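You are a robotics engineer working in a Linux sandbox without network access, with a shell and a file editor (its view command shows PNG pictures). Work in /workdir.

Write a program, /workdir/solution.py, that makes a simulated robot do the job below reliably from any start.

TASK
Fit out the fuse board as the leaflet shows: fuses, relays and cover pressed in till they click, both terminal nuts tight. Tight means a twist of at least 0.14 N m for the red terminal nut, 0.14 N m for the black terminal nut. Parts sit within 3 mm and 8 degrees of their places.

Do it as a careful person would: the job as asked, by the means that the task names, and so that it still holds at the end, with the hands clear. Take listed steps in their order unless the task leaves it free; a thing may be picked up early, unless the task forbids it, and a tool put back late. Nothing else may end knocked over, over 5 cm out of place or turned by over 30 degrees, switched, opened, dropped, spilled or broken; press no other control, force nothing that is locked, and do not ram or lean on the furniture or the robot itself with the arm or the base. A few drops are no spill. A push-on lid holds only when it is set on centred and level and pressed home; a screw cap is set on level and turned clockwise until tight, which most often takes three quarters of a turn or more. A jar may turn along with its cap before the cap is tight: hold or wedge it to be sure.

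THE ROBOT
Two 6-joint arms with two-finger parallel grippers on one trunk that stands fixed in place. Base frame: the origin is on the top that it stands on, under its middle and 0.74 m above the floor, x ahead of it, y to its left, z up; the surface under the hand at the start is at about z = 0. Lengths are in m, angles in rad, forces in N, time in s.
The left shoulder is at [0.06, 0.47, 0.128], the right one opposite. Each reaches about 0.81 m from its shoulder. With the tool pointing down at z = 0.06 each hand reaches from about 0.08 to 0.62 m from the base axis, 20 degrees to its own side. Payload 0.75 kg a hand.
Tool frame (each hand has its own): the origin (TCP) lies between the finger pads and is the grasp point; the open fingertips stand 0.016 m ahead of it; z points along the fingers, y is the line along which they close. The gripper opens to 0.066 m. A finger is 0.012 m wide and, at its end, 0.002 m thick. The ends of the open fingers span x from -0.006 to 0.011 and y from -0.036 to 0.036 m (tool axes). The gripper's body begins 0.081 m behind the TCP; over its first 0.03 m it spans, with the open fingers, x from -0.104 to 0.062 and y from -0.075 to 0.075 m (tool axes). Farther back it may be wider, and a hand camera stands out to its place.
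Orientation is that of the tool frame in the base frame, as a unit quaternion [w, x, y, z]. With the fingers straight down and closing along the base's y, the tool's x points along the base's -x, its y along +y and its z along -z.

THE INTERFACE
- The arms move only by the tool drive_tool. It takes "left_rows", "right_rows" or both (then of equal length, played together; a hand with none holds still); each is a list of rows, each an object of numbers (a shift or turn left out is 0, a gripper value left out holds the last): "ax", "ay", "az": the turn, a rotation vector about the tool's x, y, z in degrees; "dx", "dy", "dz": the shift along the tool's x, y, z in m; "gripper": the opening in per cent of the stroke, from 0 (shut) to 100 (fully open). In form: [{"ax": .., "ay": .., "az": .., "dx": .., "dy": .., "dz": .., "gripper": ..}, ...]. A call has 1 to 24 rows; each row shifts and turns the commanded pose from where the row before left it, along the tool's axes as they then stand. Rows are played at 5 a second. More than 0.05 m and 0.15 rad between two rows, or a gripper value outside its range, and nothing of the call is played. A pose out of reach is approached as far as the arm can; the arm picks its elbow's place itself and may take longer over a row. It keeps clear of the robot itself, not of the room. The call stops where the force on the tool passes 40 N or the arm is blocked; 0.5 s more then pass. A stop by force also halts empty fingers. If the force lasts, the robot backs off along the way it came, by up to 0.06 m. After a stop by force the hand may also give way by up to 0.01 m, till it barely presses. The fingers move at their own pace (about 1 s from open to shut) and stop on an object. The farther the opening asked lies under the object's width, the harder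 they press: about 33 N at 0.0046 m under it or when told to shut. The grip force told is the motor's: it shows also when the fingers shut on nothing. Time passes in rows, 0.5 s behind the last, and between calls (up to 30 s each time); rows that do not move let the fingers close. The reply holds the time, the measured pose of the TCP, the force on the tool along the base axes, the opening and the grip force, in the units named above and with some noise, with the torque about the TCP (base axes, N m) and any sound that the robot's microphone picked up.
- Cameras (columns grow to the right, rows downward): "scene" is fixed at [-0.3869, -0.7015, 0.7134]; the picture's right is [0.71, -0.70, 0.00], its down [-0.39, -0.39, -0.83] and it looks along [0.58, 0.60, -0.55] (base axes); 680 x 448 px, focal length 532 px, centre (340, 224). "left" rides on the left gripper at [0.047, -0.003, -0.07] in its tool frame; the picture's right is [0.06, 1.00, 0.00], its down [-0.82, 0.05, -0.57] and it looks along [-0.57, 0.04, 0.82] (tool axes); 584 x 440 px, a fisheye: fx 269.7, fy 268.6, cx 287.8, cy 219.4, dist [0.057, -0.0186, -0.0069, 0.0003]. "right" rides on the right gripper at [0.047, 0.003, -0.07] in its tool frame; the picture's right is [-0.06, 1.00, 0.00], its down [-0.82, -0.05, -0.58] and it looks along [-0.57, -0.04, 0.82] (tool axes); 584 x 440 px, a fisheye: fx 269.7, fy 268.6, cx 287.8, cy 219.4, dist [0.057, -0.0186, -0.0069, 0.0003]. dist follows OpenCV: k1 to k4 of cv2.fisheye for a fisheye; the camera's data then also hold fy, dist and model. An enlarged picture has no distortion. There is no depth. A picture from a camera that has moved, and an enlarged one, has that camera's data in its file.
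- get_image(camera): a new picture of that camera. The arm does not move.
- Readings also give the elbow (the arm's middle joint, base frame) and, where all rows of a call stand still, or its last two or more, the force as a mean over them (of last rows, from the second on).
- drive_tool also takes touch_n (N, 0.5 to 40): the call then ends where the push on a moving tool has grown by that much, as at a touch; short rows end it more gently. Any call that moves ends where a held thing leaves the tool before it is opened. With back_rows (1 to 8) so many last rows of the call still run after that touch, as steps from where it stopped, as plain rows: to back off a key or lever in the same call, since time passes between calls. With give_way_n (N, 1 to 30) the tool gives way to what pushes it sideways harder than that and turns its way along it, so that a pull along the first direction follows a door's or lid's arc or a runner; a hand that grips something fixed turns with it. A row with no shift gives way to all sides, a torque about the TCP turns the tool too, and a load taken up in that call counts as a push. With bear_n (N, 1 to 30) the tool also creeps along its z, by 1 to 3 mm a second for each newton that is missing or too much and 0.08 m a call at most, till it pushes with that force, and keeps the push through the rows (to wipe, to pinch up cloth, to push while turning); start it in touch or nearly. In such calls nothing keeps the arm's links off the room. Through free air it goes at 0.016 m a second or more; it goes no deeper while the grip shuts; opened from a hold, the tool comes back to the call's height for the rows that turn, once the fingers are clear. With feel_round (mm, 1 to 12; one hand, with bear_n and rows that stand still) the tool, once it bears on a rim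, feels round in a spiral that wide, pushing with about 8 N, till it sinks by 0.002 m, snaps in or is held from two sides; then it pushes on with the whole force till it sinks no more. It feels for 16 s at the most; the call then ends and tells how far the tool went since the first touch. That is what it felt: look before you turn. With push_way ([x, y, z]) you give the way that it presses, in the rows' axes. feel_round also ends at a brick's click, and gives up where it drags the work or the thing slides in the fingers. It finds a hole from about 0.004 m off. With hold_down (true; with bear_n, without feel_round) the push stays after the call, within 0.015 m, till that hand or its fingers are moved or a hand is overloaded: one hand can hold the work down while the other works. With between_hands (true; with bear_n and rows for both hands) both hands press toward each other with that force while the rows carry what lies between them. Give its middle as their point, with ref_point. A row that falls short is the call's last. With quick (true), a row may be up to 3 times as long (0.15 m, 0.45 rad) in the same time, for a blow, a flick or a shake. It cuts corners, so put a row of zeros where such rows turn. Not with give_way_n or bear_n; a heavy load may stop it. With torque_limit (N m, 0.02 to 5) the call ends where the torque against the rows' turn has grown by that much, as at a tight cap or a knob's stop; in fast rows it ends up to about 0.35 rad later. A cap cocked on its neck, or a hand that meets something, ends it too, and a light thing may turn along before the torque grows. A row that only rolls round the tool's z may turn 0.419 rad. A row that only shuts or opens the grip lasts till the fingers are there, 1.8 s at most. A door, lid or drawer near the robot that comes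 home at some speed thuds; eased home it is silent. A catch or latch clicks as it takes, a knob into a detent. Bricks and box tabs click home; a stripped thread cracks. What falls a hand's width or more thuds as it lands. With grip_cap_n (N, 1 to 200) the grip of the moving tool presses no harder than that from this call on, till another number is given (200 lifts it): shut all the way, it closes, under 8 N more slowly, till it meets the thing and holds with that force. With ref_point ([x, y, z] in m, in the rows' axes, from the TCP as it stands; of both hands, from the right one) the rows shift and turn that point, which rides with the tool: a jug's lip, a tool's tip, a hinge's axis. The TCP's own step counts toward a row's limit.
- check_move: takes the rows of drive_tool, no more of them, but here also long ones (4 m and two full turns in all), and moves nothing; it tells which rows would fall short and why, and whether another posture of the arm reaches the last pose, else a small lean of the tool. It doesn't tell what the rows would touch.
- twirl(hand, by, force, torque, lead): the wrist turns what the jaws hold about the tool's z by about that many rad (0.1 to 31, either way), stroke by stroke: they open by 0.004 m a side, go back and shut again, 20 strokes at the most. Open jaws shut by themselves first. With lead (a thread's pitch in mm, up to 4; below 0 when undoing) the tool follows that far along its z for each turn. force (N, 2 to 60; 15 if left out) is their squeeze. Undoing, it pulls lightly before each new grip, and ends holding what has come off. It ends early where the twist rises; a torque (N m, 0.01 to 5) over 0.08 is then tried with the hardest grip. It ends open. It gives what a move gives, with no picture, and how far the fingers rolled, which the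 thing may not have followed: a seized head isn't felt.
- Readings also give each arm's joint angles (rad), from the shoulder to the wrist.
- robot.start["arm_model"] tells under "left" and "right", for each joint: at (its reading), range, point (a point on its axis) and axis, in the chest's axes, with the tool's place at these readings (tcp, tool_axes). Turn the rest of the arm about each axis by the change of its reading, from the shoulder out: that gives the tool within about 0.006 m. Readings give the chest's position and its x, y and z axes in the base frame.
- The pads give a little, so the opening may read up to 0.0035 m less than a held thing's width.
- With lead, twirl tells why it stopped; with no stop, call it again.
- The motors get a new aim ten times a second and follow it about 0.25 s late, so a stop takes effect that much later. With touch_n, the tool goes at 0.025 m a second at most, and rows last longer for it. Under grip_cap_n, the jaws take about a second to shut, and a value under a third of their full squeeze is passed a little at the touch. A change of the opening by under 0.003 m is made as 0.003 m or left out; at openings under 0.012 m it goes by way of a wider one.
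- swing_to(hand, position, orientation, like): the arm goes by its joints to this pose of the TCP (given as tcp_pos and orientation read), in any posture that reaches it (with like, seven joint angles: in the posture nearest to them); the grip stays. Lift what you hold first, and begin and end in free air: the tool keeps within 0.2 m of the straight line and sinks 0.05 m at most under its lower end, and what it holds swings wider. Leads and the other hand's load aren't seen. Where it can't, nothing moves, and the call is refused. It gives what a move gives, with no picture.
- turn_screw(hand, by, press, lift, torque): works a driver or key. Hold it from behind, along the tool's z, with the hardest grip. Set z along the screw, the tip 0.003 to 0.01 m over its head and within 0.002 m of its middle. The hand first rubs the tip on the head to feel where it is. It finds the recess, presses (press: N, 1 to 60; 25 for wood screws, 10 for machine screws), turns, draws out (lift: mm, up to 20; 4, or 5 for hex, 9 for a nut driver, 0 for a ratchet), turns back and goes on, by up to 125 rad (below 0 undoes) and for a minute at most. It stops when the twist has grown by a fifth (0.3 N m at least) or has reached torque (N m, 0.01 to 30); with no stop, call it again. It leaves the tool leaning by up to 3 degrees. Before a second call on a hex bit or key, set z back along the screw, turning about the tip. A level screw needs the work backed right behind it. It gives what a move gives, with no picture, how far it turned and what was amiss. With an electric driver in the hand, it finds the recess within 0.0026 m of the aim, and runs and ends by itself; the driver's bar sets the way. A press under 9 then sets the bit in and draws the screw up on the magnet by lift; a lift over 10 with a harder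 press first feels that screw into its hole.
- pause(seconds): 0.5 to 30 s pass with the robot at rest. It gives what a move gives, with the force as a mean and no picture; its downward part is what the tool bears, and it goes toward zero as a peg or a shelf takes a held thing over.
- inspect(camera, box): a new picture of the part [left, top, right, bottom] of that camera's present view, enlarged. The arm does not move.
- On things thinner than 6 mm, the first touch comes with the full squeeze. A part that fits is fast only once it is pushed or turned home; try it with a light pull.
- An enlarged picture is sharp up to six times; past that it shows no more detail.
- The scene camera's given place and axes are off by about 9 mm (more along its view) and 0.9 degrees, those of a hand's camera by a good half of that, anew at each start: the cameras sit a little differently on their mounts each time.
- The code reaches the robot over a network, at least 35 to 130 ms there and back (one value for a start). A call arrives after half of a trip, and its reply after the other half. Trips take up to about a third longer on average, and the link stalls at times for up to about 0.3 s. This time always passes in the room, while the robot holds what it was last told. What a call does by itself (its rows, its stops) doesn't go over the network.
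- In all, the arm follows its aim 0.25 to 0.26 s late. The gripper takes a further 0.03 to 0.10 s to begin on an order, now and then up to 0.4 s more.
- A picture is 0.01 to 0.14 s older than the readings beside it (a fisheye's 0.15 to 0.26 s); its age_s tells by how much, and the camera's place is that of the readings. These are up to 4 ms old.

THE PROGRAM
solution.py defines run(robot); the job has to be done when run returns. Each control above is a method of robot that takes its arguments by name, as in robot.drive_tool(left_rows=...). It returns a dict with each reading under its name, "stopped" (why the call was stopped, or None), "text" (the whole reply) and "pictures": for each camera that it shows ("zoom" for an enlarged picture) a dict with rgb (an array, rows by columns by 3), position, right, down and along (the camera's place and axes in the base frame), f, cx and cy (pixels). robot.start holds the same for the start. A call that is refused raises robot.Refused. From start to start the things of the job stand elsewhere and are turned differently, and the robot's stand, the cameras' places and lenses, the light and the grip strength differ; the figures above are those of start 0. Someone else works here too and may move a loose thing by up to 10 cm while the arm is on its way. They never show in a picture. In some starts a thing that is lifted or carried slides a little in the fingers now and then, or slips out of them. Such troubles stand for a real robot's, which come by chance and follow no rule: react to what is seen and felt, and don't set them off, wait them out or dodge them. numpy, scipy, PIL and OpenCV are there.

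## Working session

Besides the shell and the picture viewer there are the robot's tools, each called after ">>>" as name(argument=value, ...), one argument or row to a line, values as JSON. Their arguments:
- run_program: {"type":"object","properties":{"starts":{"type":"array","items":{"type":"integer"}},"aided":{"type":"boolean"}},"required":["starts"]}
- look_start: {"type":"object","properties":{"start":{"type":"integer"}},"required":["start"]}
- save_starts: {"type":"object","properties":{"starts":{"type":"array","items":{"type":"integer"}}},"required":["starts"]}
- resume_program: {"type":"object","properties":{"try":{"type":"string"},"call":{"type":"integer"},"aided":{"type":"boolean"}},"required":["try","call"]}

Start 0 reads:
t: 0.0
left_tcp_pos: [0.3376, 0.1021, 0.2594]
left_orientation: [-0.004, 0.004, 1.0, 0.006]
left_wrist_force: [1.3, -0.2, 0.1]
left_wrist_torque: [0.01, -0.01, -0.02]
left_grip_width: 0.0659
left_gripper_force: 0.1
left_joint angles: [0.925, 0.412, 0.0, 0.888, 0.0, 1.857, 0.918]
left_elbow: [0.1651, 0.3301, 0.3789]
right_tcp_pos: [0.3666, -0.1983, 0.2255]
right_orientation: [-0.006, 0.001, 1.0, -0.005]
right_wrist_force: [-0.1, 0.1, 0.1]
right_wrist_torque: [0.0, 0.02, -0.03]
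right_grip_width: 0.0659
right_gripper_force: 0.0
right_joint angles: [0.724, 0.183, 0.0, 1.344, 0.0, 1.632, 0.726]
right_elbow: [0.1449, -0.3948, 0.4118]
chest position: [-0.0002, 0.0001, 0.1279]
chest axes: [[1.0, -0.0002, 0.0], [0.0002, 1.0, 0.0], [0.0, 0.0, 1.0]]
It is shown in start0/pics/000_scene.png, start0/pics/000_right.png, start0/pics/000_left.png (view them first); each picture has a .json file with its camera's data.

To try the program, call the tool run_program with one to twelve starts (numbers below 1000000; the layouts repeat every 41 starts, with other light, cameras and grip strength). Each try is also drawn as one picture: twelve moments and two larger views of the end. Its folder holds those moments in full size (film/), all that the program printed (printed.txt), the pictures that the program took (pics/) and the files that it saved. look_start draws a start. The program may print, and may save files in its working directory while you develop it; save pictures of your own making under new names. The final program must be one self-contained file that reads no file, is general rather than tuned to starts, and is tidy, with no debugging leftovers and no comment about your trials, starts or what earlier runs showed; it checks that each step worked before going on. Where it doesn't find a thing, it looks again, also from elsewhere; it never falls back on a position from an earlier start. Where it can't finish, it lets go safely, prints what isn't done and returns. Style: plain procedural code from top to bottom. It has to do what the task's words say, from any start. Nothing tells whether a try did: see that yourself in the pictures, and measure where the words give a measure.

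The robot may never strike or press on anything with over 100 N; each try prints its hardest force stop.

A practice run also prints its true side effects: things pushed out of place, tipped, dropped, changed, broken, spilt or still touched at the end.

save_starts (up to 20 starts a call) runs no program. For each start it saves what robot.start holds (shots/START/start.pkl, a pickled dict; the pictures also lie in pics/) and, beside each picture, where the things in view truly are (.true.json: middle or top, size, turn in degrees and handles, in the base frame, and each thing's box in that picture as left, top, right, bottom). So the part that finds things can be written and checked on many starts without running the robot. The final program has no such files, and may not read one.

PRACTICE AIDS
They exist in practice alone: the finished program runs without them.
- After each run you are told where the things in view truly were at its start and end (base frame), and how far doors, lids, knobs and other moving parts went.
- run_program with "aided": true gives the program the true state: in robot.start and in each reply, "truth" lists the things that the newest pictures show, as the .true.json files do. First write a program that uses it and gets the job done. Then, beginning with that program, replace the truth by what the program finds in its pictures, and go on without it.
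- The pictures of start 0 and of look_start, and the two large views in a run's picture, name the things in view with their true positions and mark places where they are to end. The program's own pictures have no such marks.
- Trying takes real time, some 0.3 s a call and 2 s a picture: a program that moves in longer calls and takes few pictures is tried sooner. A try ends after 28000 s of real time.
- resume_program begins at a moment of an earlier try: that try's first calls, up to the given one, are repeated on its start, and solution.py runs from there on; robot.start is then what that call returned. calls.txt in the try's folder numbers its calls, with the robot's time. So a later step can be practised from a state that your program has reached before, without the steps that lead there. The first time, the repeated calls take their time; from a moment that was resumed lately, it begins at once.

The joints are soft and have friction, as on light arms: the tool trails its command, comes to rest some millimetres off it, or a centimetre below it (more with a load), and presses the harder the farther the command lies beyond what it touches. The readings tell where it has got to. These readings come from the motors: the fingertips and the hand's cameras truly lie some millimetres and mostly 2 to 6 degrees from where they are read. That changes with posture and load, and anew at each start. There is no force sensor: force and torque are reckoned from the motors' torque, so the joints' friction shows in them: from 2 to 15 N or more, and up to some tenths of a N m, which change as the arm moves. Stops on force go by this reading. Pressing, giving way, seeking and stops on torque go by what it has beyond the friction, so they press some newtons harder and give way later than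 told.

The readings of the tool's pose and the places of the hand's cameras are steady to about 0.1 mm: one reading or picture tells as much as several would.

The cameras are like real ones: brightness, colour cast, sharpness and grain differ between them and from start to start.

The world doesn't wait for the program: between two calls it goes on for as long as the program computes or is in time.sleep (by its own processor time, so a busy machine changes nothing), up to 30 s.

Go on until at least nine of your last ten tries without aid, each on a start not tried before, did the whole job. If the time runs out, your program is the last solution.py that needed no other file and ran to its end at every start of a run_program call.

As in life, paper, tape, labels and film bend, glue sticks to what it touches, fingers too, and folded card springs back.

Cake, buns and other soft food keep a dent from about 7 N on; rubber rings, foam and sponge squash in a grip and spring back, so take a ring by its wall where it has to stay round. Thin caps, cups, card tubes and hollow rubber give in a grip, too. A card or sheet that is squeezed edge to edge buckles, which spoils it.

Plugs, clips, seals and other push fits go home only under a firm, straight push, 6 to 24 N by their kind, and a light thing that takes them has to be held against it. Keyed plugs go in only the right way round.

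```bash
cd /workdir; ls -laR . | head -50; cat start0/pics/*.json; nproc; free -g; python3 -c "import cv2, scipy, numpy; print(cv2.__version__, scipy.__version__, numpy.__version__)"
```

```text
.:
total 16
drwxr-xr-x  4 agent agent 4096 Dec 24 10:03 .
drwxr-xr-x 22 root  root  4096 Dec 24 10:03 ..
drwxr-xr-x  2 agent agent 4096 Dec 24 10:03 pics
drwxr-xr-x  3 agent agent 4096 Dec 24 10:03 start0

./pics:
total 8
drwxr-xr-x 2 agent agent 4096 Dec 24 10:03 .
drwxr-xr-x 4 agent agent 4096 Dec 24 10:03 ..

./start0:
total 12
drwxr-xr-x 3 agent agent 4096 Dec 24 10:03 .
drwxr-xr-x 4 agent agent 4096 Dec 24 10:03 ..
drwxr-xr-x 2 agent agent 4096 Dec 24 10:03 pics

./start0/pics:
total 1056
drwxr-xr-x 2 agent agent   4096 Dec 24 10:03 .
drwxr-xr-x 3 agent agent   4096 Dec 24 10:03 ..
-rw-r--r-- 1 agent agent    274 Jan  1  1970 000_left.json
-rw-r--r-- 1 agent agent 325643 Jan  1  1970 000_left.png
-rw-r--r-- 1 agent agent    273 Jan  1  1970 000_right.json
-rw-r--r-- 1 agent agent 348999 Jan  1  1970 000_right.png
-rw-r--r-- 1 agent agent    200 Jan  1  1970 000_scene.json
-rw-r--r-- 1 agent agent 378171 Jan  1  1970 000_scene.png
{"position": [0.2906, 0.0993, 0.3288], "right": [-0.0532, 0.9985, 0.0133], "down": [0.8221, 0.0362, 0.5682], "along": [0.5668, 0.0412, -0.8228], "f": 269.7, "cx": 287.8, "cy": 219.4, "fy": 268.6, "dist": [0.057, -0.0186, -0.0069, 0.0003], "model": "fisheye", "age_s": 0.176}{"position": [0.3213, -0.195, 0.2951], "right": [0.0615, 0.998, -0.0117], "down": [0.8229, -0.0441, 0.5665], "along": [0.5648, -0.0446, -0.824], "f": 269.7, "cx": 287.8, "cy": 219.4, "fy": 268.6, "dist": [0.057, -0.0186, -0.0069, 0.0003], "model": "fisheye", "age_s": 0.22}{"position": [-0.3869, -0.7015, 0.7134], "right": [0.7137, -0.7004, 0.0], "down": [-0.3863, -0.3937, -0.8341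], "along": [0.5842, 0.5953, -0.5516], "f": 531.8, "cx": 340.0, "cy": 224.0, "age_s": 0.031}2
               total        used        free      shared  buff/cache   available
Mem:               3           0           3           0           0           3
Swap:              0           0           0
4.12.0 1.16.1 2.3.5
```

View /workdir/start0/pics/000_scene.png

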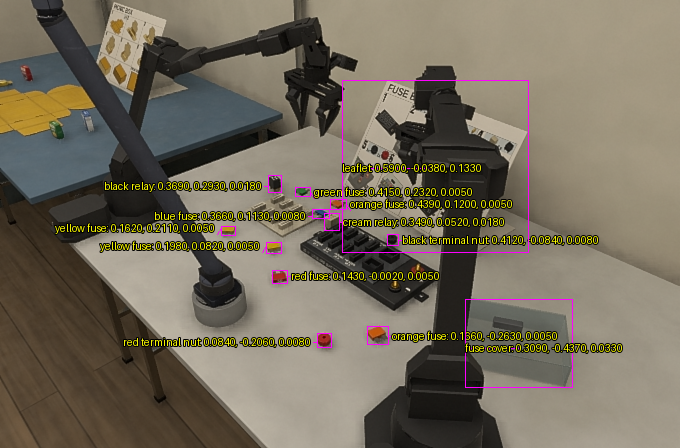

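View /workdir/start0/pics/000_right.png

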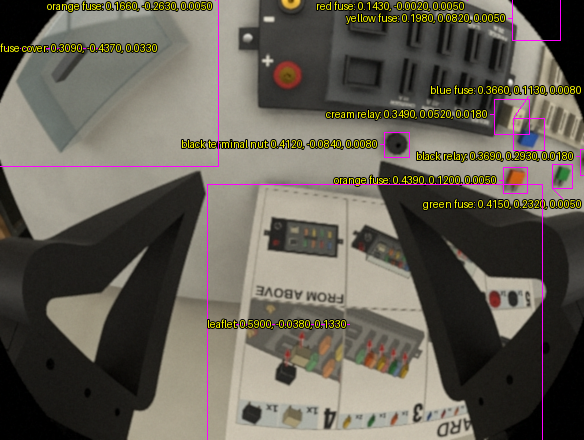

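View /workdir/start0/pics/000_left.png

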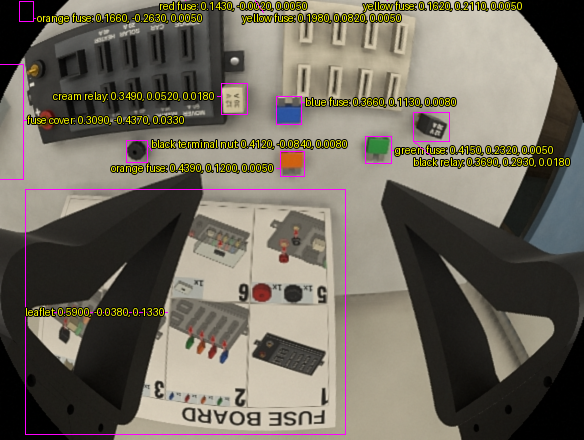

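>>> save_starts(
  starts=[0,1,2,3,4,5,6,7,8,9,10,11,12,13,14,15,16,17,18,19],
)

```text
shots/0: start.pkl, pics/000_scene.true.json, pics/000_right.true.json, pics/000_left.true.json
shots/1: start.pkl, pics/000_scene.true.json, pics/000_right.true.json, pics/000_left.true.json
shots/2: start.pkl, pics/000_scene.true.json, pics/000_right.true.json, pics/000_left.true.json
shots/3: start.pkl, pics/000_scene.true.json, pics/000_right.true.json, pics/000_left.true.json
shots/4: start.pkl, pics/000_scene.true.json, pics/000_right.true.json, pics/000_left.true.json
shots/5: start.pkl, pics/000_scene.true.json, pics/000_right.true.json, pics/000_left.true.json
shots/6: start.pkl, pics/000_scene.true.json, pics/000_right.true.json, pics/000_left.true.json
shots/7: start.pkl, pics/000_scene.true.json, pics/000_right.true.json, pics/000_left.true.json
shots/8: start.pkl, pics/000_scene.true.json, pics/000_right.true.json, pics/000_left.true.json
shots/9: start.pkl, pics/000_scene.true.json, pics/000_right.true.json, pics/000_left.true.json
shots/10: start.pkl, pics/000_scene.true.json, pics/000_right.true.json, pics/000_left.true.json
shots/11: start.pkl, pics/000_scene.true.json, pics/000_right.true.json, pics/000_left.true.json
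shots/12: start.pkl, pics/000_scene.true.json, pics/000_right.true.json, pics/000_left.true.json
shots/13: start.pkl, pics/000_scene.true.json, pics/000_right.true.json, pics/000_left.true.json
shots/14: start.pkl, pics/000_scene.true.json, pics/000_right.true.json, pics/000_left.true.json
shots/15: start.pkl, pics/000_scene.true.json, pics/000_right.true.json, pics/000_left.true.json
shots/16: start.pkl, pics/000_scene.true.json, pics/000_right.true.json, pics/000_left.true.json
shots/17: start.pkl, pics/000_scene.true.json, pics/000_right.true.json, pics/000_left.true.json
shots/18: start.pkl, pics/000_scene.true.json, pics/000_right.true.json, pics/000_left.true.json
shots/19: start.pkl, pics/000_scene.true.json, pics/000_right.true.json, pics/000_left.true.json
```

>>> look_start(
  start=1,
)

```text
t: 0.0
left_tcp_pos: [0.2923, 0.2994, 0.2947]
left_orientation: [-0.005, 0.001, 1.0, 0.004]
left_wrist_force: [-0.2, 0.0, -0.1]
left_wrist_torque: [0.03, -0.03, -0.01]
left_grip_width: 0.0659
left_gripper_force: 0.0
left_joint angles: [0.634, -0.206, 0.0, 1.574, 0.0, 1.787, 0.632]
left_elbow: [0.0581, 0.4721, 0.4341]
right_tcp_pos: [0.2881, -0.0241, 0.2244]
right_orientation: [-0.004, -0.002, 1.0, -0.007]
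right_wrist_force: [0.1, -0.8, 0.8]
right_wrist_torque: [0.02, -0.01, -0.05]
right_grip_width: 0.0659
right_gripper_force: 0.1
right_joint angles: [1.098, 0.583, 0.0, 0.724, 0.002, 1.852, 1.094]
right_elbow: [0.1579, -0.2789, 0.346]
chest position: [-0.0001, -0.0001, 0.1282]
chest axes: [[1.0, -0.0002, 0.0], [0.0002, 1.0, 0.0], [0.0, 0.0, 1.0]]
pictures: runs/002_start1/pics/000_scene.png, runs/002_start1/pics/000_right.png, runs/002_start1/pics/000_left.png
```

```bash
cd /workdir; ls shots/0 shots/0/pics; cat shots/0/pics/*.true.json; python3 -c "
import pickle
d=pickle.load(open('shots/0/start.pkl','rb'))
for k,v in d.items():
    if k=='pictures':
        for c,p in v.items(): print(c,{a:(b if a!='rgb' else b.shape) for a,b in p.items()})
    else: print(k,v)
"
```

```text
shots/0:
pics
start.pkl

shots/0/pics:
000_left.json
000_left.png
000_left.true.json
000_right.json
000_right.png
000_right.true.json
000_scene.json
000_scene.png
000_scene.true.json
{"time_s": 0.0, "things": [{"name": "blue fuse", "centre": [0.366, 0.113, 0.008], "size": [0.009, 0.029, 0.034], "yaw": -178.0, "tilt": 101, "foot_top_z": [0.0, 0.015], "box": [276, 96, 301, 124]}, {"name": "red fuse", "centre": [0.143, -0.002, 0.005], "size": [0.009, 0.029, 0.034], "yaw": -120.0, "tilt": 90, "foot_top_z": [0.0, 0.009], "box": [159, -88, 211, -51]}, {"name": "orange fuse", "centre": [0.166, -0.263, 0.005], "size": [0.009, 0.029, 0.034], "yaw": -105.0, "tilt": 90, "foot_top_z": [0.0, 0.009], "box": [19, 1, 33, 21]}, {"name": "yellow fuse", "centre": [0.162, 0.211, 0.005], "size": [0.009, 0.029, 0.034], "yaw": -135.0, "tilt": 90, "foot_top_z": [0.0, 0.009], "box": [363, -69, 411, -29]}, {"name": "green fuse", "centre": [0.415, 0.232, 0.005], "size": [0.009, 0.029, 0.034], "yaw": 1.0, "tilt": 90, "foot_top_z":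 [0.0, 0.009], "box": [365, 136, 391, 163]}, {"name": "yellow fuse", "centre": [0.198, 0.082, 0.005], "size": [0.009, 0.029, 0.034], "yaw": -116.0, "tilt": 90, "foot_top_z": [0.0, 0.009], "box": [242, -52, 285, -18]}, {"name": "orange fuse", "centre": [0.439, 0.12, 0.005], "size": [0.009, 0.029, 0.034], "yaw": -178.0, "tilt": 90, "foot_top_z": [0.0, 0.009], "box": [280, 151, 304, 176]}, {"name": "black relay", "centre": [0.369, 0.293, 0.018], "size": [0.028, 0.022, 0.036], "yaw": -99.0, "tilt": 0, "foot_top_z": [0.0, 0.036], "box": [413, 112, 449, 141]}, {"name": "cream relay", "centre": [0.349, 0.052, 0.018], "size": [0.028, 0.022, 0.036], "yaw": -180.0, "tilt": 0, "foot_top_z": [0.0, 0.036], "box": [221, 83, 247, 114]}, {"name": "red terminal nut", "centre": [0.084, -0.206, 0.008], "size": [0.024, 0.024, 0.016], "yaw": -155.0, "tilt": 0, "foot_top_z": [0.0, 0.016]}, {"name": "black terminal nut", "centre": [0.412, -0.084, 0.008], "size": [0.024, 0.024, 0.016], "yaw": 159.0, "tilt": 0, "foot_top_z": [0.0, 0.016], "box": [126, 140, 147, 162]}, {"name": "fuse cover", "centre": [0.309, -0.437, 0.033], "size": [0.207, 0.127, 0.065], "yaw": -60.0, "tilt": 0, "foot_top_z": [0.0, 0.065], "box": [-25, 64, 23, 179]}, {"name": "leaflet", "centre": [0.59, -0.038, 0.133], "size": [0.42, 0.193, 0.265], "yaw": -95.0, "tilt": 0, "foot_top_z": [0.0, 0.265], "box": [25, 189, 345, 434]}]}{"time_s": 0.0, "things": [{"name": "blue fuse", "centre": [0.366, 0.113, 0.008], "size": [0.009, 0.029, 0.034], "yaw": -178.0, "tilt": 101, "foot_top_z": [0.0, 0.015], "box": [513, 118, 544, 150]}, {"name": "red fuse", "centre": [0.143, -0.002, 0.005], "size": [0.009, 0.029, 0.034], "yaw": -120.0, "tilt": 90, "foot_top_z": [0.0, 0.009], "box": [471, -56, 499, -35]}, {"name": "orange fuse", "centre": [0.166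, -0.263, 0.005], "size": [0.009, 0.029, 0.034], "yaw": -105.0, "tilt": 90, "foot_top_z": [0.0, 0.009], "box": [219, -93, 263, -68]}, {"name": "yellow fuse", "centre": [0.162, 0.211, 0.005], "size": [0.009, 0.029, 0.034], "yaw": -135.0, "tilt": 90, "foot_top_z": [0.0, 0.009]}, {"name": "green fuse", "centre": [0.415, 0.232, 0.005], "size": [0.009, 0.029, 0.034], "yaw": 1.0, "tilt": 90, "foot_top_z": [0.0, 0.009], "box": [552, 164, 572, 188]}, {"name": "yellow fuse", "centre": [0.198, 0.082, 0.005], "size": [0.009, 0.029, 0.034], "yaw": -116.0, "tilt": 90, "foot_top_z": [0.0, 0.009], "box": [512, -16, 560, 40]}, {"name": "orange fuse", "centre": [0.439, 0.12, 0.005], "size": [0.009, 0.029, 0.034], "yaw": -178.0, "tilt": 90, "foot_top_z": [0.0, 0.009], "box": [503, 167, 527, 193]}, {"name": "black relay", "centre": [0.369, 0.293, 0.018], "size": [0.028, 0.022, 0.036], "yaw": -99.0, "tilt": 0, "foot_top_z": [0.0, 0.036], "box": [580, 149, 600, 175]}, {"name": "cream relay", "centre": [0.349, 0.052, 0.018], "size": [0.028, 0.022, 0.036], "yaw": -180.0, "tilt": 0, "foot_top_z": [0.0, 0.036], "box": [494, 99, 529, 134]}, {"name": "red terminal nut", "centre": [0.084, -0.206, 0.008], "size": [0.024, 0.024, 0.016], "yaw": -155.0, "tilt": 0, "foot_top_z": [0.0, 0.016]}, {"name": "black terminal nut", "centre": [0.412, -0.084, 0.008], "size": [0.024, 0.024, 0.016], "yaw": 159.0, "tilt": 0, "foot_top_z": [0.0, 0.016], "box": [384, 132, 409, 157]}, {"name": "fuse cover", "centre": [0.309, -0.437, 0.033], "size": [0.207, 0.127, 0.065], "yaw": -60.0, "tilt": 0, "foot_top_z": [0.0, 0.065], "box": [-2, -73, 218, 166]}, {"name": "leaflet", "centre": [0.59, -0.038, 0.133], "size": [0.42, 0.193, 0.265], "yaw": -95.0, "tilt": 0, "foot_top_z": [0.0, 0.265], "box": [207, 184, 542, 461]}]}{"time_s":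 0.0, "things": [{"name": "blue fuse", "centre": [0.366, 0.113, 0.008], "size": [0.009, 0.029, 0.034], "yaw": -178.0, "tilt": 101, "foot_top_z": [0.0, 0.015], "box": [312, 209, 329, 218]}, {"name": "red fuse", "centre": [0.143, -0.002, 0.005], "size": [0.009, 0.029, 0.034], "yaw": -120.0, "tilt": 90, "foot_top_z": [0.0, 0.009], "box": [272, 270, 287, 283]}, {"name": "orange fuse", "centre": [0.166, -0.263, 0.005], "size": [0.009, 0.029, 0.034], "yaw": -105.0, "tilt": 90, "foot_top_z": [0.0, 0.009], "box": [367, 326, 388, 344]}, {"name": "yellow fuse", "centre": [0.162, 0.211, 0.005], "size": [0.009, 0.029, 0.034], "yaw": -135.0, "tilt": 90, "foot_top_z": [0.0, 0.009], "box": [221, 226, 235, 235]}, {"name": "green fuse", "centre": [0.415, 0.232, 0.005], "size": [0.009, 0.029, 0.034], "yaw": 1.0, "tilt": 90, "foot_top_z": [0.0, 0.009], "box": [295, 187, 310, 196]}, {"name": "yellow fuse", "centre": [0.198, 0.082, 0.005], "size": [0.009, 0.029, 0.034], "yaw": -116.0, "tilt": 90, "foot_top_z": [0.0, 0.009], "box": [266, 242, 281, 253]}, {"name": "orange fuse", "centre": [0.439, 0.12, 0.005], "size": [0.009, 0.029, 0.034], "yaw": -178.0, "tilt": 90, "foot_top_z": [0.0, 0.009], "box": [330, 199, 346, 209]}, {"name": "black relay", "centre": [0.369, 0.293, 0.018], "size": [0.028, 0.022, 0.036], "yaw": -99.0, "tilt": 0, "foot_top_z": [0.0, 0.036], "box": [268, 175, 281, 192]}, {"name": "cream relay", "centre": [0.349, 0.052, 0.018], "size": [0.028, 0.022, 0.036], "yaw": -180.0, "tilt": 0, "foot_top_z": [0.0, 0.036], "box": [324, 213, 339, 230]}, {"name": "red terminal nut", "centre": [0.084, -0.206, 0.008], "size": [0.024, 0.024, 0.016], "yaw": -155.0, "tilt": 0, "foot_top_z": [0.0, 0.016], "box": [317, 333, 331, 347]}, {"name": "black terminal nut", "centre": [0.412, -0.084, 0.008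], "size": [0.024, 0.024, 0.016], "yaw": 159.0, "tilt": 0, "foot_top_z": [0.0, 0.016], "box": [387, 234, 398, 245]}, {"name": "fuse cover", "centre": [0.309, -0.437, 0.033], "size": [0.207, 0.127, 0.065], "yaw": -60.0, "tilt": 0, "foot_top_z": [0.0, 0.065], "box": [465, 299, 572, 387]}, {"name": "leaflet", "centre": [0.59, -0.038, 0.133], "size": [0.42, 0.193, 0.265], "yaw": -95.0, "tilt": 0, "foot_top_z": [0.0, 0.265], "box": [342, 80, 528, 252]}]}stopped None
text t: 0.0
left_tcp_pos: [0.3376, 0.1021, 0.2594]
left_orientation: [-0.004, 0.004, 1.0, 0.006]
left_wrist_force: [1.3, -0.2, 0.1]
left_wrist_torque: [0.01, -0.01, -0.02]
left_grip_width: 0.0659
left_gripper_force: 0.1
left_joint angles: [0.925, 0.412, 0.0, 0.888, 0.0, 1.857, 0.918]
left_elbow: [0.1651, 0.3301, 0.3789]
right_tcp_pos: [0.3666, -0.1983, 0.2255]
right_orientation: [-0.006, 0.001, 1.0, -0.005]
right_wrist_force: [-0.1, 0.1, 0.1]
right_wrist_torque: [0.0, 0.02, -0.03]
right_grip_width: 0.0659
right_gripper_force: 0.0
right_joint angles: [0.724, 0.183, 0.0, 1.344, 0.0, 1.632, 0.726]
right_elbow: [0.1449, -0.3948, 0.4118]
chest position: [-0.0002, 0.0001, 0.1279]
chest axes: [[1.0, -0.0002, 0.0], [0.0002, 1.0, 0.0], [0.0, 0.0, 1.0]]
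t 0.0
left_tcp_pos [0.3376, 0.1021, 0.2594]
left_orientation [-0.004, 0.004, 1.0, 0.006]
left_wrist_force [1.3, -0.2, 0.1]
left_wrist_torque [0.01, -0.01, -0.02]
left_grip_width 0.0659
left_gripper_force 0.1
left_joint angles [0.925, 0.412, 0.0, 0.888, 0.0, 1.857, 0.918]
left_elbow [0.1651, 0.3301, 0.3789]
right_tcp_pos [0.3666, -0.1983, 0.2255]
right_orientation [-0.006, 0.001, 1.0, -0.005]
right_wrist_force [-0.1, 0.1, 0.1]
right_wrist_torque [0.0, 0.02, -0.03]
right_grip_width 0.0659
right_gripper_force 0.0
right_joint angles [0.724, 0.183, 0.0, 1.344, 0.0, 1.632, 0.726]
right_elbow [0.1449, -0.3948, 0.4118]
chest position [-0.0002, 0.0001, 0.1279]
chest axes [[1.0, -0.0002, 0.0], [0.0002, 1.0, 0.0], [0.0, 0.0, 1.0]]
scene {'position': array([-0.3869, -0.7015,  0.7134]), 'right': array([ 0.7137, -0.7004,  0.    ]), 'down': array([-0.3863, -0.3937, -0.8341]), 'along': array([ 0.5842,  0.5953, -0.5516]), 'f': 531.8, 'cx': 340.0, 'cy': 224.0, 'age_s': 0.031, 'rgb': (448, 680, 3)}
right {'position': array([ 0.3213, -0.195 ,  0.2951]), 'right': array([ 0.0615,  0.998 , -0.0117]), 'down': array([ 0.8229, -0.0441,  0.5665]), 'along': array([ 0.5648, -0.0446, -0.824 ]), 'f': 269.7, 'cx': 287.8, 'cy': 219.4, 'fy': 268.6, 'dist': array([ 0.057 , -0.0186, -0.0069,  0.0003]), 'model': 'fisheye', 'age_s': 0.22, 'rgb': (440, 584, 3)}
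left {'position': array([0.2906, 0.0993, 0.3288]), 'right': array([-0.0532,  0.9985,  0.0133]), 'down': array([0.8221, 0.0362, 0.5682]), 'along': array([ 0.5668,  0.0412, -0.8228]), 'f': 269.7, 'cx': 287.8, 'cy': 219.4, 'fy': 268.6, 'dist': array([ 0.057 , -0.0186, -0.0069,  0.0003]), 'model': 'fisheye', 'age_s': 0.176, 'rgb': (440, 584, 3)}
arm_model {'left': {'at': [0.9245, 0.41277, 0.0, 0.88785, 0.00017, 1.85755, 0.91735], 'range': [[-3.05433, 3.05433], [-1.81514, 1.22173], [0.0, 0.0], [0.03491, 3.10669], [-3.05433, 3.05433], [-1.8326, 2.19911], [-3.05433, 3.05433]], 'point': [[0.06, 0.47, -0.048], [0.06, 0.47, 0.0], [0.06, 0.47, 0.0], [0.1653, 0.3304, 0.251], [0.2814, 0.1765, 0.3044], [0.3394, 0.0996, 0.3311], [0.3384, 0.101, 0.2263]], 'axis': [[0.0, 0.0, -1.0], [0.7984, 0.6022, 0.0], [0.0, 0.0, 0.0], [0.7984, 0.6022, 0.0], [-0.5803, 0.7694, -0.267], [0.7984, 0.6022, -0.0001], [0.01, -0.0131, 0.9999]], 'slides': [False, False, False, False, False, False, False], 'tcp': [0.3375, 0.1022, 0.1314], 'tool_axes': [[-0.9999, 0.0064, 0.0093], [0.0065, 0.9999, 0.0131], [-0.0092, 0.0131, -0.9999]]}, 'right': {'at': [0.72518, 0.18378, 0.0, 1.34338, -0.00017, 1.63101, 0.72606], 'range': [[-3.05433, 3.05433], [-1.81514, 1.22173], [0.0, 0.0], [0.03491, 3.10669], [-3.05433, 3.05433], [-1.8326, 2.19911], [-3.05433, 3.05433]], 'point': [[0.06, -0.47, -0.048], [0.06, -0.47, 0.0], [0.06, -0.47, 0.0], [0.1448, -0.3948, 0.2841], [0.2944, -0.2623, 0.2928], [0.3692, -0.196, 0.2972], [0.3679, -0.1972, 0.1925]], 'axis': [[0.0, 0.0, 1.0], [-0.6632, 0.7484, 0.0], [0.0, 0.0, 0.0], [-0.6632, 0.7484, 0.0], [0.7477, 0.6626, 0.0437], [-0.6632, 0.7484, -0.0002], [-0.0122, -0.0111, -0.9999]], 'slides': [False, False, False, False, False, False, False], 'tcp': [0.3668, -0.1983, 0.0975], 'tool_axes': [[-0.9999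, 0.0019, 0.0114], [0.0017, 0.9999, -0.0112], [-0.0114, -0.0111, -0.9999]]}}
```

View /workdir/runs/002_start1/pics/000_scene.png

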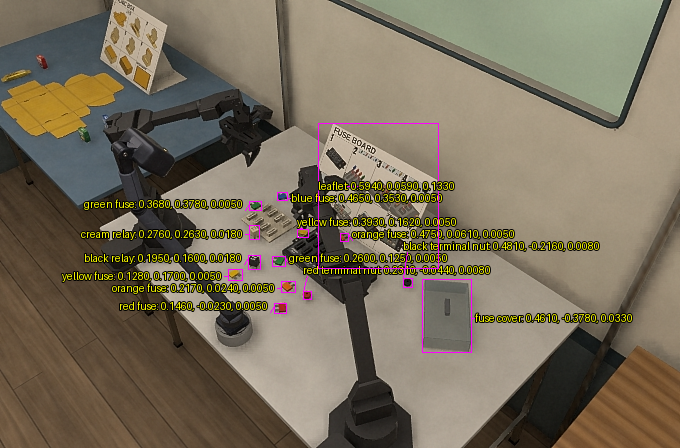

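View /workdir/runs/002_start1/pics/000_right.png

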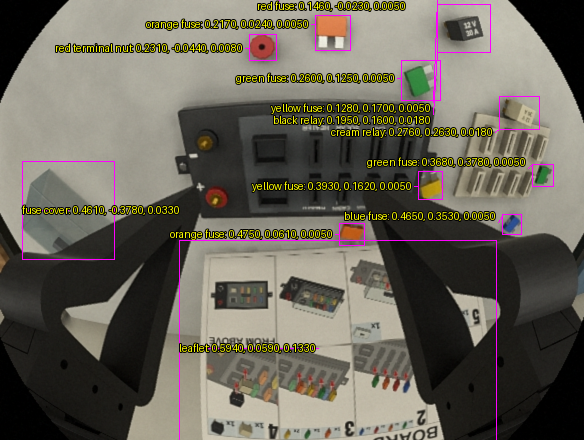

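>>> save_starts(
  starts=[20,21,22,23,24,25,26,27,28,29,30,31,32,33,34,35,36,37,38,39],
)

```text
shots/20: start.pkl, pics/000_scene.true.json, pics/000_right.true.json, pics/000_left.true.json
shots/21: start.pkl, pics/000_scene.true.json, pics/000_right.true.json, pics/000_left.true.json
shots/22: start.pkl, pics/000_scene.true.json, pics/000_right.true.json, pics/000_left.true.json
shots/23: start.pkl, pics/000_scene.true.json, pics/000_right.true.json, pics/000_left.true.json
shots/24: start.pkl, pics/000_scene.true.json, pics/000_right.true.json, pics/000_left.true.json
shots/25: start.pkl, pics/000_scene.true.json, pics/000_right.true.json, pics/000_left.true.json
shots/26: start.pkl, pics/000_scene.true.json, pics/000_right.true.json, pics/000_left.true.json
shots/27: start.pkl, pics/000_scene.true.json, pics/000_right.true.json, pics/000_left.true.json
shots/28: start.pkl, pics/000_scene.true.json, pics/000_right.true.json, pics/000_left.true.json
shots/29: start.pkl, pics/000_scene.true.json, pics/000_right.true.json, pics/000_left.true.json
shots/30: start.pkl, pics/000_scene.true.json, pics/000_right.true.json, pics/000_left.true.json
shots/31: start.pkl, pics/000_scene.true.json, pics/000_right.true.json, pics/000_left.true.json
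shots/32: start.pkl, pics/000_scene.true.json, pics/000_right.true.json, pics/000_left.true.json
shots/33: start.pkl, pics/000_scene.true.json, pics/000_right.true.json, pics/000_left.true.json
shots/34: start.pkl, pics/000_scene.true.json, pics/000_right.true.json, pics/000_left.true.json
shots/35: start.pkl, pics/000_scene.true.json, pics/000_right.true.json, pics/000_left.true.json
shots/36: start.pkl, pics/000_scene.true.json, pics/000_right.true.json, pics/000_left.true.json
shots/37: start.pkl, pics/000_scene.true.json, pics/000_right.true.json, pics/000_left.true.json
shots/38: start.pkl, pics/000_scene.true.json, pics/000_right.true.json, pics/000_left.true.json
shots/39: start.pkl, pics/000_scene.true.json, pics/000_right.true.json, pics/000_left.true.json
```

```bash
cd /workdir; mkdir -p dev view; cat > dev/sheet.py <<'E'
import sys, pickle, numpy as np, cv2
def load(s): return pickle.load(open(f'/workdir/shots/{s}/start.pkl','rb'))
if __name__=='__main__':
    cam=sys.argv[1]; ss=[int(a) for a in sys.argv[3:]]
    ims=[]
    for s in ss:
        im=load(s)[cam]['rgb'][:,:,::-1].copy()
        cv2.putText(im,str(s),(5,25),0,0.9,(0,255,255),2)
        ims.append(im)
    while len(ims)%3: ims.append(np.zeros_like(ims[0]))
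    cv2.imwrite(sys.argv[2],np.vstack([np.hstack(ims[i:i+3]) for i in range(0,len(ims),3)]))
E
python3 dev/sheet.py scene view/s1.png 0 1 2 3 4 5 6 7 8
python3 - <<'E'
import json,glob
for s in range(20):
    th={}
    best=[]
    for c in ['scene','left','right']:
        t=json.load(open(f'/workdir/shots/{s}/pics/000_{c}.true.json'))['things']
        if len(t)>len(best): best=t
    print(s,len(best),'; '.join(f"{t['name'].replace(' fuse','F').replace(' terminal','')} {t['centre'][0]:.2f},{t['centre'][1]:.2f} y{t['yaw']:.0f} t{t['tilt']}" for t in best))
E
```

```text
0 13 blueF 0.37,0.11 y-178 t101; redF 0.14,-0.00 y-120 t90; orangeF 0.17,-0.26 y-105 t90; yellowF 0.16,0.21 y-135 t90; greenF 0.41,0.23 y1 t90; yellowF 0.20,0.08 y-116 t90; orangeF 0.44,0.12 y-178 t90; black relay 0.37,0.29 y-99 t0; cream relay 0.35,0.05 y-180 t0; red nut 0.08,-0.21 y-155 t0; black nut 0.41,-0.08 y159 t0; fuse cover 0.31,-0.44 y-60 t0; leaflet 0.59,-0.04 y-95 t0
1 14 blueF 0.47,0.35 y65 t90; redF 0.15,-0.02 y-37 t90; orangeF 0.47,0.06 y169 t90; greenF 0.37,0.38 y88 t90; yellowF 0.13,0.17 y-88 t90; greenF 0.26,0.12 y117 t90; yellowF 0.39,0.16 y-154 t90; orangeF 0.22,0.02 y179 t90; black relay 0.20,0.16 y114 t0; cream relay 0.28,0.26 y-98 t0; red nut 0.23,-0.04 y91 t0; black nut 0.48,-0.22 y3 t0; fuse cover 0.46,-0.38 y-140 t0; leaflet 0.59,0.06 y-87 t0
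2 14 blueF 0.43,0.03 y-107 t90; redF 0.08,0.18 y-2 t90; orangeF 0.18,0.08 y170 t90; greenF 0.39,0.17 y35 t90; yellowF 0.24,0.31 y-69 t100; greenF 0.12,-0.01 y-37 t90; yellowF 0.43,0.16 y99 t90; orangeF 0.49,0.34 y21 t90; black relay 0.18,0.25 y135 t0; cream relay 0.33,0.37 y4 t0; red nut 0.15,-0.15 y97 t0; black nut 0.21,-0.12 y136 t0; fuse cover 0.39,-0.37 y-24 t0; leaflet 0.57,0.01 y-91 t0
3 13 blueF 0.13,0.15 y-48 t90; redF 0.47,0.37 y-85 t90; orangeF 0.48,0.19 y149 t90; greenF 0.25,0.38 y-71 t90; yellowF 0.49,0.26 y-20 t90; greenF 0.25,0.02 y-177 t90; yellowF 0.49,0.48 y-23 t90; orangeF 0.24,0.28 y77 t90; black relay 0.35,0.57 y106 t0; cream relay 0.17,0.37 y-6 t0; red nut 0.45,-0.09 y75 t0; black nut 0.20,0.14 y133 t0; fuse cover 0.10,-0.27 y149 t0
4 14 blueF 0.40,0.17 y46 t90; redF 0.44,0.00 y-16 t90; orangeF 0.08,0.12 y80 t90; greenF 0.47,0.29 y-87 t90; yellowF 0.16,0.25 y-71 t90; greenF 0.35,0.37 y118 t90; yellowF 0.19,-0.00 y138 t90; orangeF 0.15,-0.14 y-141 t90; black relay 0.42,0.23 y19 t0; cream relay 0.20,0.34 y70 t0; red nut 0.20,-0.07 y-107 t0; black nut 0.11,-0.30 y-49 t0; fuse cover 0.26,-0.36 y102 t0; leaflet 0.59,0.02 y-91 t0
5 14 blueF 0.20,-0.02 y-10 t90; redF 0.17,0.30 y-118 t90; orangeF 0.44,0.10 y63 t90; greenF 0.04,0.17 y22 t90; yellowF 0.25,0.17 y135 t0; greenF 0.11,0.21 y-21 t90; yellowF 0.13,0.10 y116 t90; orangeF 0.39,0.35 y102 t90; black relay 0.32,0.36 y25 t0; cream relay 0.20,0.36 y37 t0; red nut 0.11,-0.13 y87 t0; black nut 0.27,-0.47 y67 t0; fuse cover 0.42,-0.34 y97 t0; leaflet 0.62,-0.10 y-90 t0
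6 13 blueF 0.14,-0.12 y66 t90; redF 0.14,0.18 y116 t90; orangeF 0.07,0.16 y-63 t90; greenF 0.21,0.10 y87 t90; yellowF 0.14,-0.07 y-121 t90; greenF 0.39,0.27 y41 t90; yellowF 0.32,0.10 y151 t100; orangeF 0.20,0.07 y149 t90; black relay 0.15,0.08 y77 t0; cream relay 0.13,-0.01 y74 t0; red nut 0.17,-0.29 y56 t0; fuse cover 0.28,-0.38 y88 t0; leaflet 0.53,-0.02 y-98 t0
7 14 blueF 0.44,-0.07 y-19 t90; redF 0.44,0.06 y7 t90; orangeF 0.30,0.31 y-80 t101; greenF 0.17,0.32 y120 t90; yellowF 0.10,0.16 y-51 t90; greenF 0.17,0.14 y-93 t90; yellowF 0.40,0.13 y-92 t90; orangeF 0.19,-0.06 y-99 t90; black relay 0.10,0.00 y-32 t0; cream relay 0.42,0.21 y-17 t0; red nut 0.13,-0.24 y-71 t0; black nut 0.12,-0.07 y126 t0; fuse cover 0.29,-0.35 y136 t0; leaflet 0.59,-0.08 y-86 t0
8 14 blueF 0.18,0.13 y-1 t90; redF 0.27,0.08 y-41 t90; orangeF 0.25,-0.09 y12 t90; greenF 0.20,0.20 y-145 t90; yellowF 0.23,0.01 y-72 t90; greenF 0.48,-0.08 y-102 t90; yellowF 0.52,0.13 y141 t90; orangeF 0.26,0.19 y86 t90; black relay 0.09,0.13 y-112 t0; cream relay 0.39,0.27 y79 t0; red nut 0.20,-0.25 y-143 t0; black nut 0.21,-0.49 y146 t0; fuse cover 0.37,-0.34 y-178 t0; leaflet 0.65,-0.13 y-88 t0
9 14 blueF 0.15,0.27 y114 t90; redF 0.12,0.02 y5 t90; orangeF 0.35,0.11 y94 t90; greenF 0.12,0.18 y-7 t90; yellowF 0.24,0.26 y-13 t90; greenF 0.23,0.20 y-153 t90; yellowF 0.22,-0.09 y-158 t90; orangeF 0.18,-0.14 y5 t90; black relay 0.42,0.21 y-97 t0; cream relay 0.52,0.20 y53 t0; red nut 0.22,-0.34 y-68 t0; black nut 0.23,-0.44 y38 t0; fuse cover 0.41,-0.39 y-95 t0; leaflet 0.66,-0.08 y-88 t0
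10 14 blueF 0.20,0.35 y109 t90; redF 0.52,0.30 y29 t90; orangeF 0.45,-0.05 y-9 t90; greenF 0.49,0.10 y-45 t90; yellowF 0.44,0.28 y68 t90; greenF 0.21,0.20 y-54 t90; yellowF 0.08,0.16 y-153 t90; orangeF 0.41,0.18 y22 t90; black relay 0.23,0.43 y-123 t0; cream relay 0.27,0.09 y76 t0; red nut 0.12,-0.14 y20 t0; black nut 0.19,-0.22 y177 t0; fuse cover 0.39,-0.29 y-126 t0; leaflet 0.65,0.00 y-88 t0
11 14 blueF 0.48,0.30 y-130 t90; redF 0.26,-0.11 y24 t90; orangeF 0.27,0.05 y-178 t90; greenF 0.41,0.08 y139 t90; yellowF 0.28,0.35 y-129 t90; greenF 0.19,0.04 y47 t90; yellowF 0.05,0.24 y109 t90; orangeF 0.49,-0.18 y-162 t90; black relay 0.48,0.14 y4 t0; cream relay 0.23,0.18 y23 t0; red nut 0.12,-0.19 y46 t0; black nut 0.20,-0.18 y-115 t0; fuse cover 0.33,-0.41 y-138 t0; leaflet 0.64,-0.08 y-88 t0
12 14 blueF 0.41,0.20 y138 t101; redF 0.33,0.42 y-78 t90; orangeF 0.23,0.04 y31 t90; greenF 0.28,0.16 y119 t90; yellowF 0.52,0.00 y161 t90; greenF 0.28,0.29 y0 t84; yellowF 0.17,0.24 y37 t90; orangeF 0.21,0.17 y-71 t90; black relay 0.46,0.34 y-136 t0; cream relay 0.45,0.07 y58 t0; red nut 0.15,-0.08 y-23 t0; black nut 0.43,-0.20 y-11 t0; fuse cover 0.31,-0.33 y-9 t0; leaflet 0.66,0.00 y-91 t0
13 14 blueF 0.56,0.20 y-59 t90; redF 0.58,0.14 y110 t90; orangeF 0.20,0.36 y15 t90; greenF 0.13,0.03 y-55 t90; yellowF 0.23,0.12 y109 t90; greenF 0.49,-0.06 y-23 t90; yellowF 0.23,0.18 y-177 t90; orangeF 0.23,0.02 y81 t90; black relay 0.49,0.18 y-5 t0; cream relay 0.38,0.38 y-62 t0; red nut 0.31,-0.33 y176 t0; black nut 0.48,-0.18 y-109 t0; fuse cover 0.13,-0.19 y155 t0; leaflet 0.64,-0.17 y-89 t0
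14 14 blueF 0.37,0.16 y-178 t108; redF 0.16,0.35 y-125 t90; orangeF 0.06,0.18 y60 t90; greenF 0.37,0.28 y90 t51; yellowF 0.55,0.30 y125 t90; greenF 0.13,0.17 y-123 t90; yellowF 0.48,0.12 y-86 t90; orangeF 0.27,0.42 y-163 t90; black relay 0.23,0.14 y92 t0; cream relay 0.11,0.05 y-174 t0; red nut 0.23,0.09 y147 t0; black nut 0.47,-0.08 y-120 t0; fuse cover 0.38,-0.34 y-31 t0; leaflet 0.63,0.01 y-94 t0
15 14 blueF 0.40,0.01 y-177 t90; redF 0.38,0.40 y-26 t90; orangeF 0.18,0.22 y147 t90; greenF 0.33,0.14 y90 t77; yellowF 0.31,0.36 y-156 t90; greenF 0.18,-0.05 y-26 t90; yellowF 0.23,0.37 y165 t90; orangeF 0.45,0.36 y-19 t90; black relay 0.11,0.02 y113 t0; cream relay 0.08,-0.05 y-51 t0; red nut 0.24,-0.22 y-50 t0; black nut 0.21,-0.35 y95 t0; fuse cover 0.43,-0.43 y-131 t0; leaflet 0.57,0.06 y-78 t0
16 14 blueF 0.25,0.39 y5 t90; redF 0.20,0.32 y-137 t90; orangeF 0.51,0.14 y63 t90; greenF 0.56,0.21 y-159 t90; yellowF 0.52,0.30 y76 t90; greenF 0.10,0.33 y-77 t90; yellowF 0.25,0.09 y-162 t90; orangeF 0.36,0.20 y93 t100; black relay 0.45,0.37 y-9 t0; cream relay 0.20,0.05 y129 t0; red nut 0.21,-0.15 y-178 t0; black nut 0.26,-0.08 y35 t0; fuse cover 0.35,-0.34 y90 t0; leaflet 0.65,-0.07 y-92 t0
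17 14 blueF 0.29,0.41 y-50 t90; redF 0.37,0.23 y-141 t90; orangeF 0.13,0.30 y122 t90; greenF 0.45,0.19 y157 t90; yellowF 0.10,-0.02 y-121 t90; greenF 0.34,0.12 y177 t76; yellowF 0.42,0.07 y110 t90; orangeF 0.05,0.09 y73 t90; black relay 0.17,-0.03 y-59 t0; cream relay 0.23,0.30 y-11 t0; red nut 0.09,-0.17 y-178 t0; black nut 0.13,-0.28 y2 t0; fuse cover 0.29,-0.31 y-42 t0; leaflet 0.58,-0.08 y-86 t0
18 13 blueF 0.23,0.18 y-100 t90; redF 0.19,0.38 y18 t90; orangeF 0.43,0.56 y136 t90; greenF 0.26,0.36 y167 t90; yellowF 0.46,0.00 y71 t90; greenF 0.16,0.14 y69 t90; orangeF 0.25,0.25 y138 t90; black relay 0.34,0.27 y44 t0; cream relay 0.18,0.25 y164 t0; red nut 0.20,-0.00 y155 t0; black nut 0.46,-0.10 y-179 t0; fuse cover 0.29,-0.26 y89 t0; leaflet 0.63,0.01 y-98 t0
19 14 blueF 0.09,0.29 y28 t90; redF 0.40,0.12 y-113 t90; orangeF 0.12,0.02 y-99 t90; greenF 0.18,0.07 y-41 t90; yellowF 0.17,0.25 y-72 t90; greenF -0.01,0.18 y25 t90; yellowF 0.15,0.17 y-77 t90; orangeF 0.40,-0.02 y-71 t90; black relay 0.20,-0.05 y-72 t0; cream relay 0.45,0.08 y98 t0; red nut 0.14,-0.04 y3 t0; black nut 0.12,-0.15 y8 t0; fuse cover 0.42,-0.39 y-46 t0; leaflet 0.60,0.01 y-87 t0Traceback (most recent call last):
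  File "/workdir/dev/sheet.py", line 7, in <module>
    im=load(s)[cam]['rgb'][:,:,::-1].copy()
       ~~~~~~~^^^^^
KeyError: 'scene'
```

View /workdir/view/s1.png

```text
The path /workdir/view/s1.png does not exist. Please provide a valid path.
```

```bash
cd /workdir; sed -i "s/load(s)\[cam\]/load(s)['pictures'][cam]/" dev/sheet.py; python3 dev/sheet.py scene view/s1.png 0 1 2 3 4 5 6 7 8
```

```text
(no output)
```

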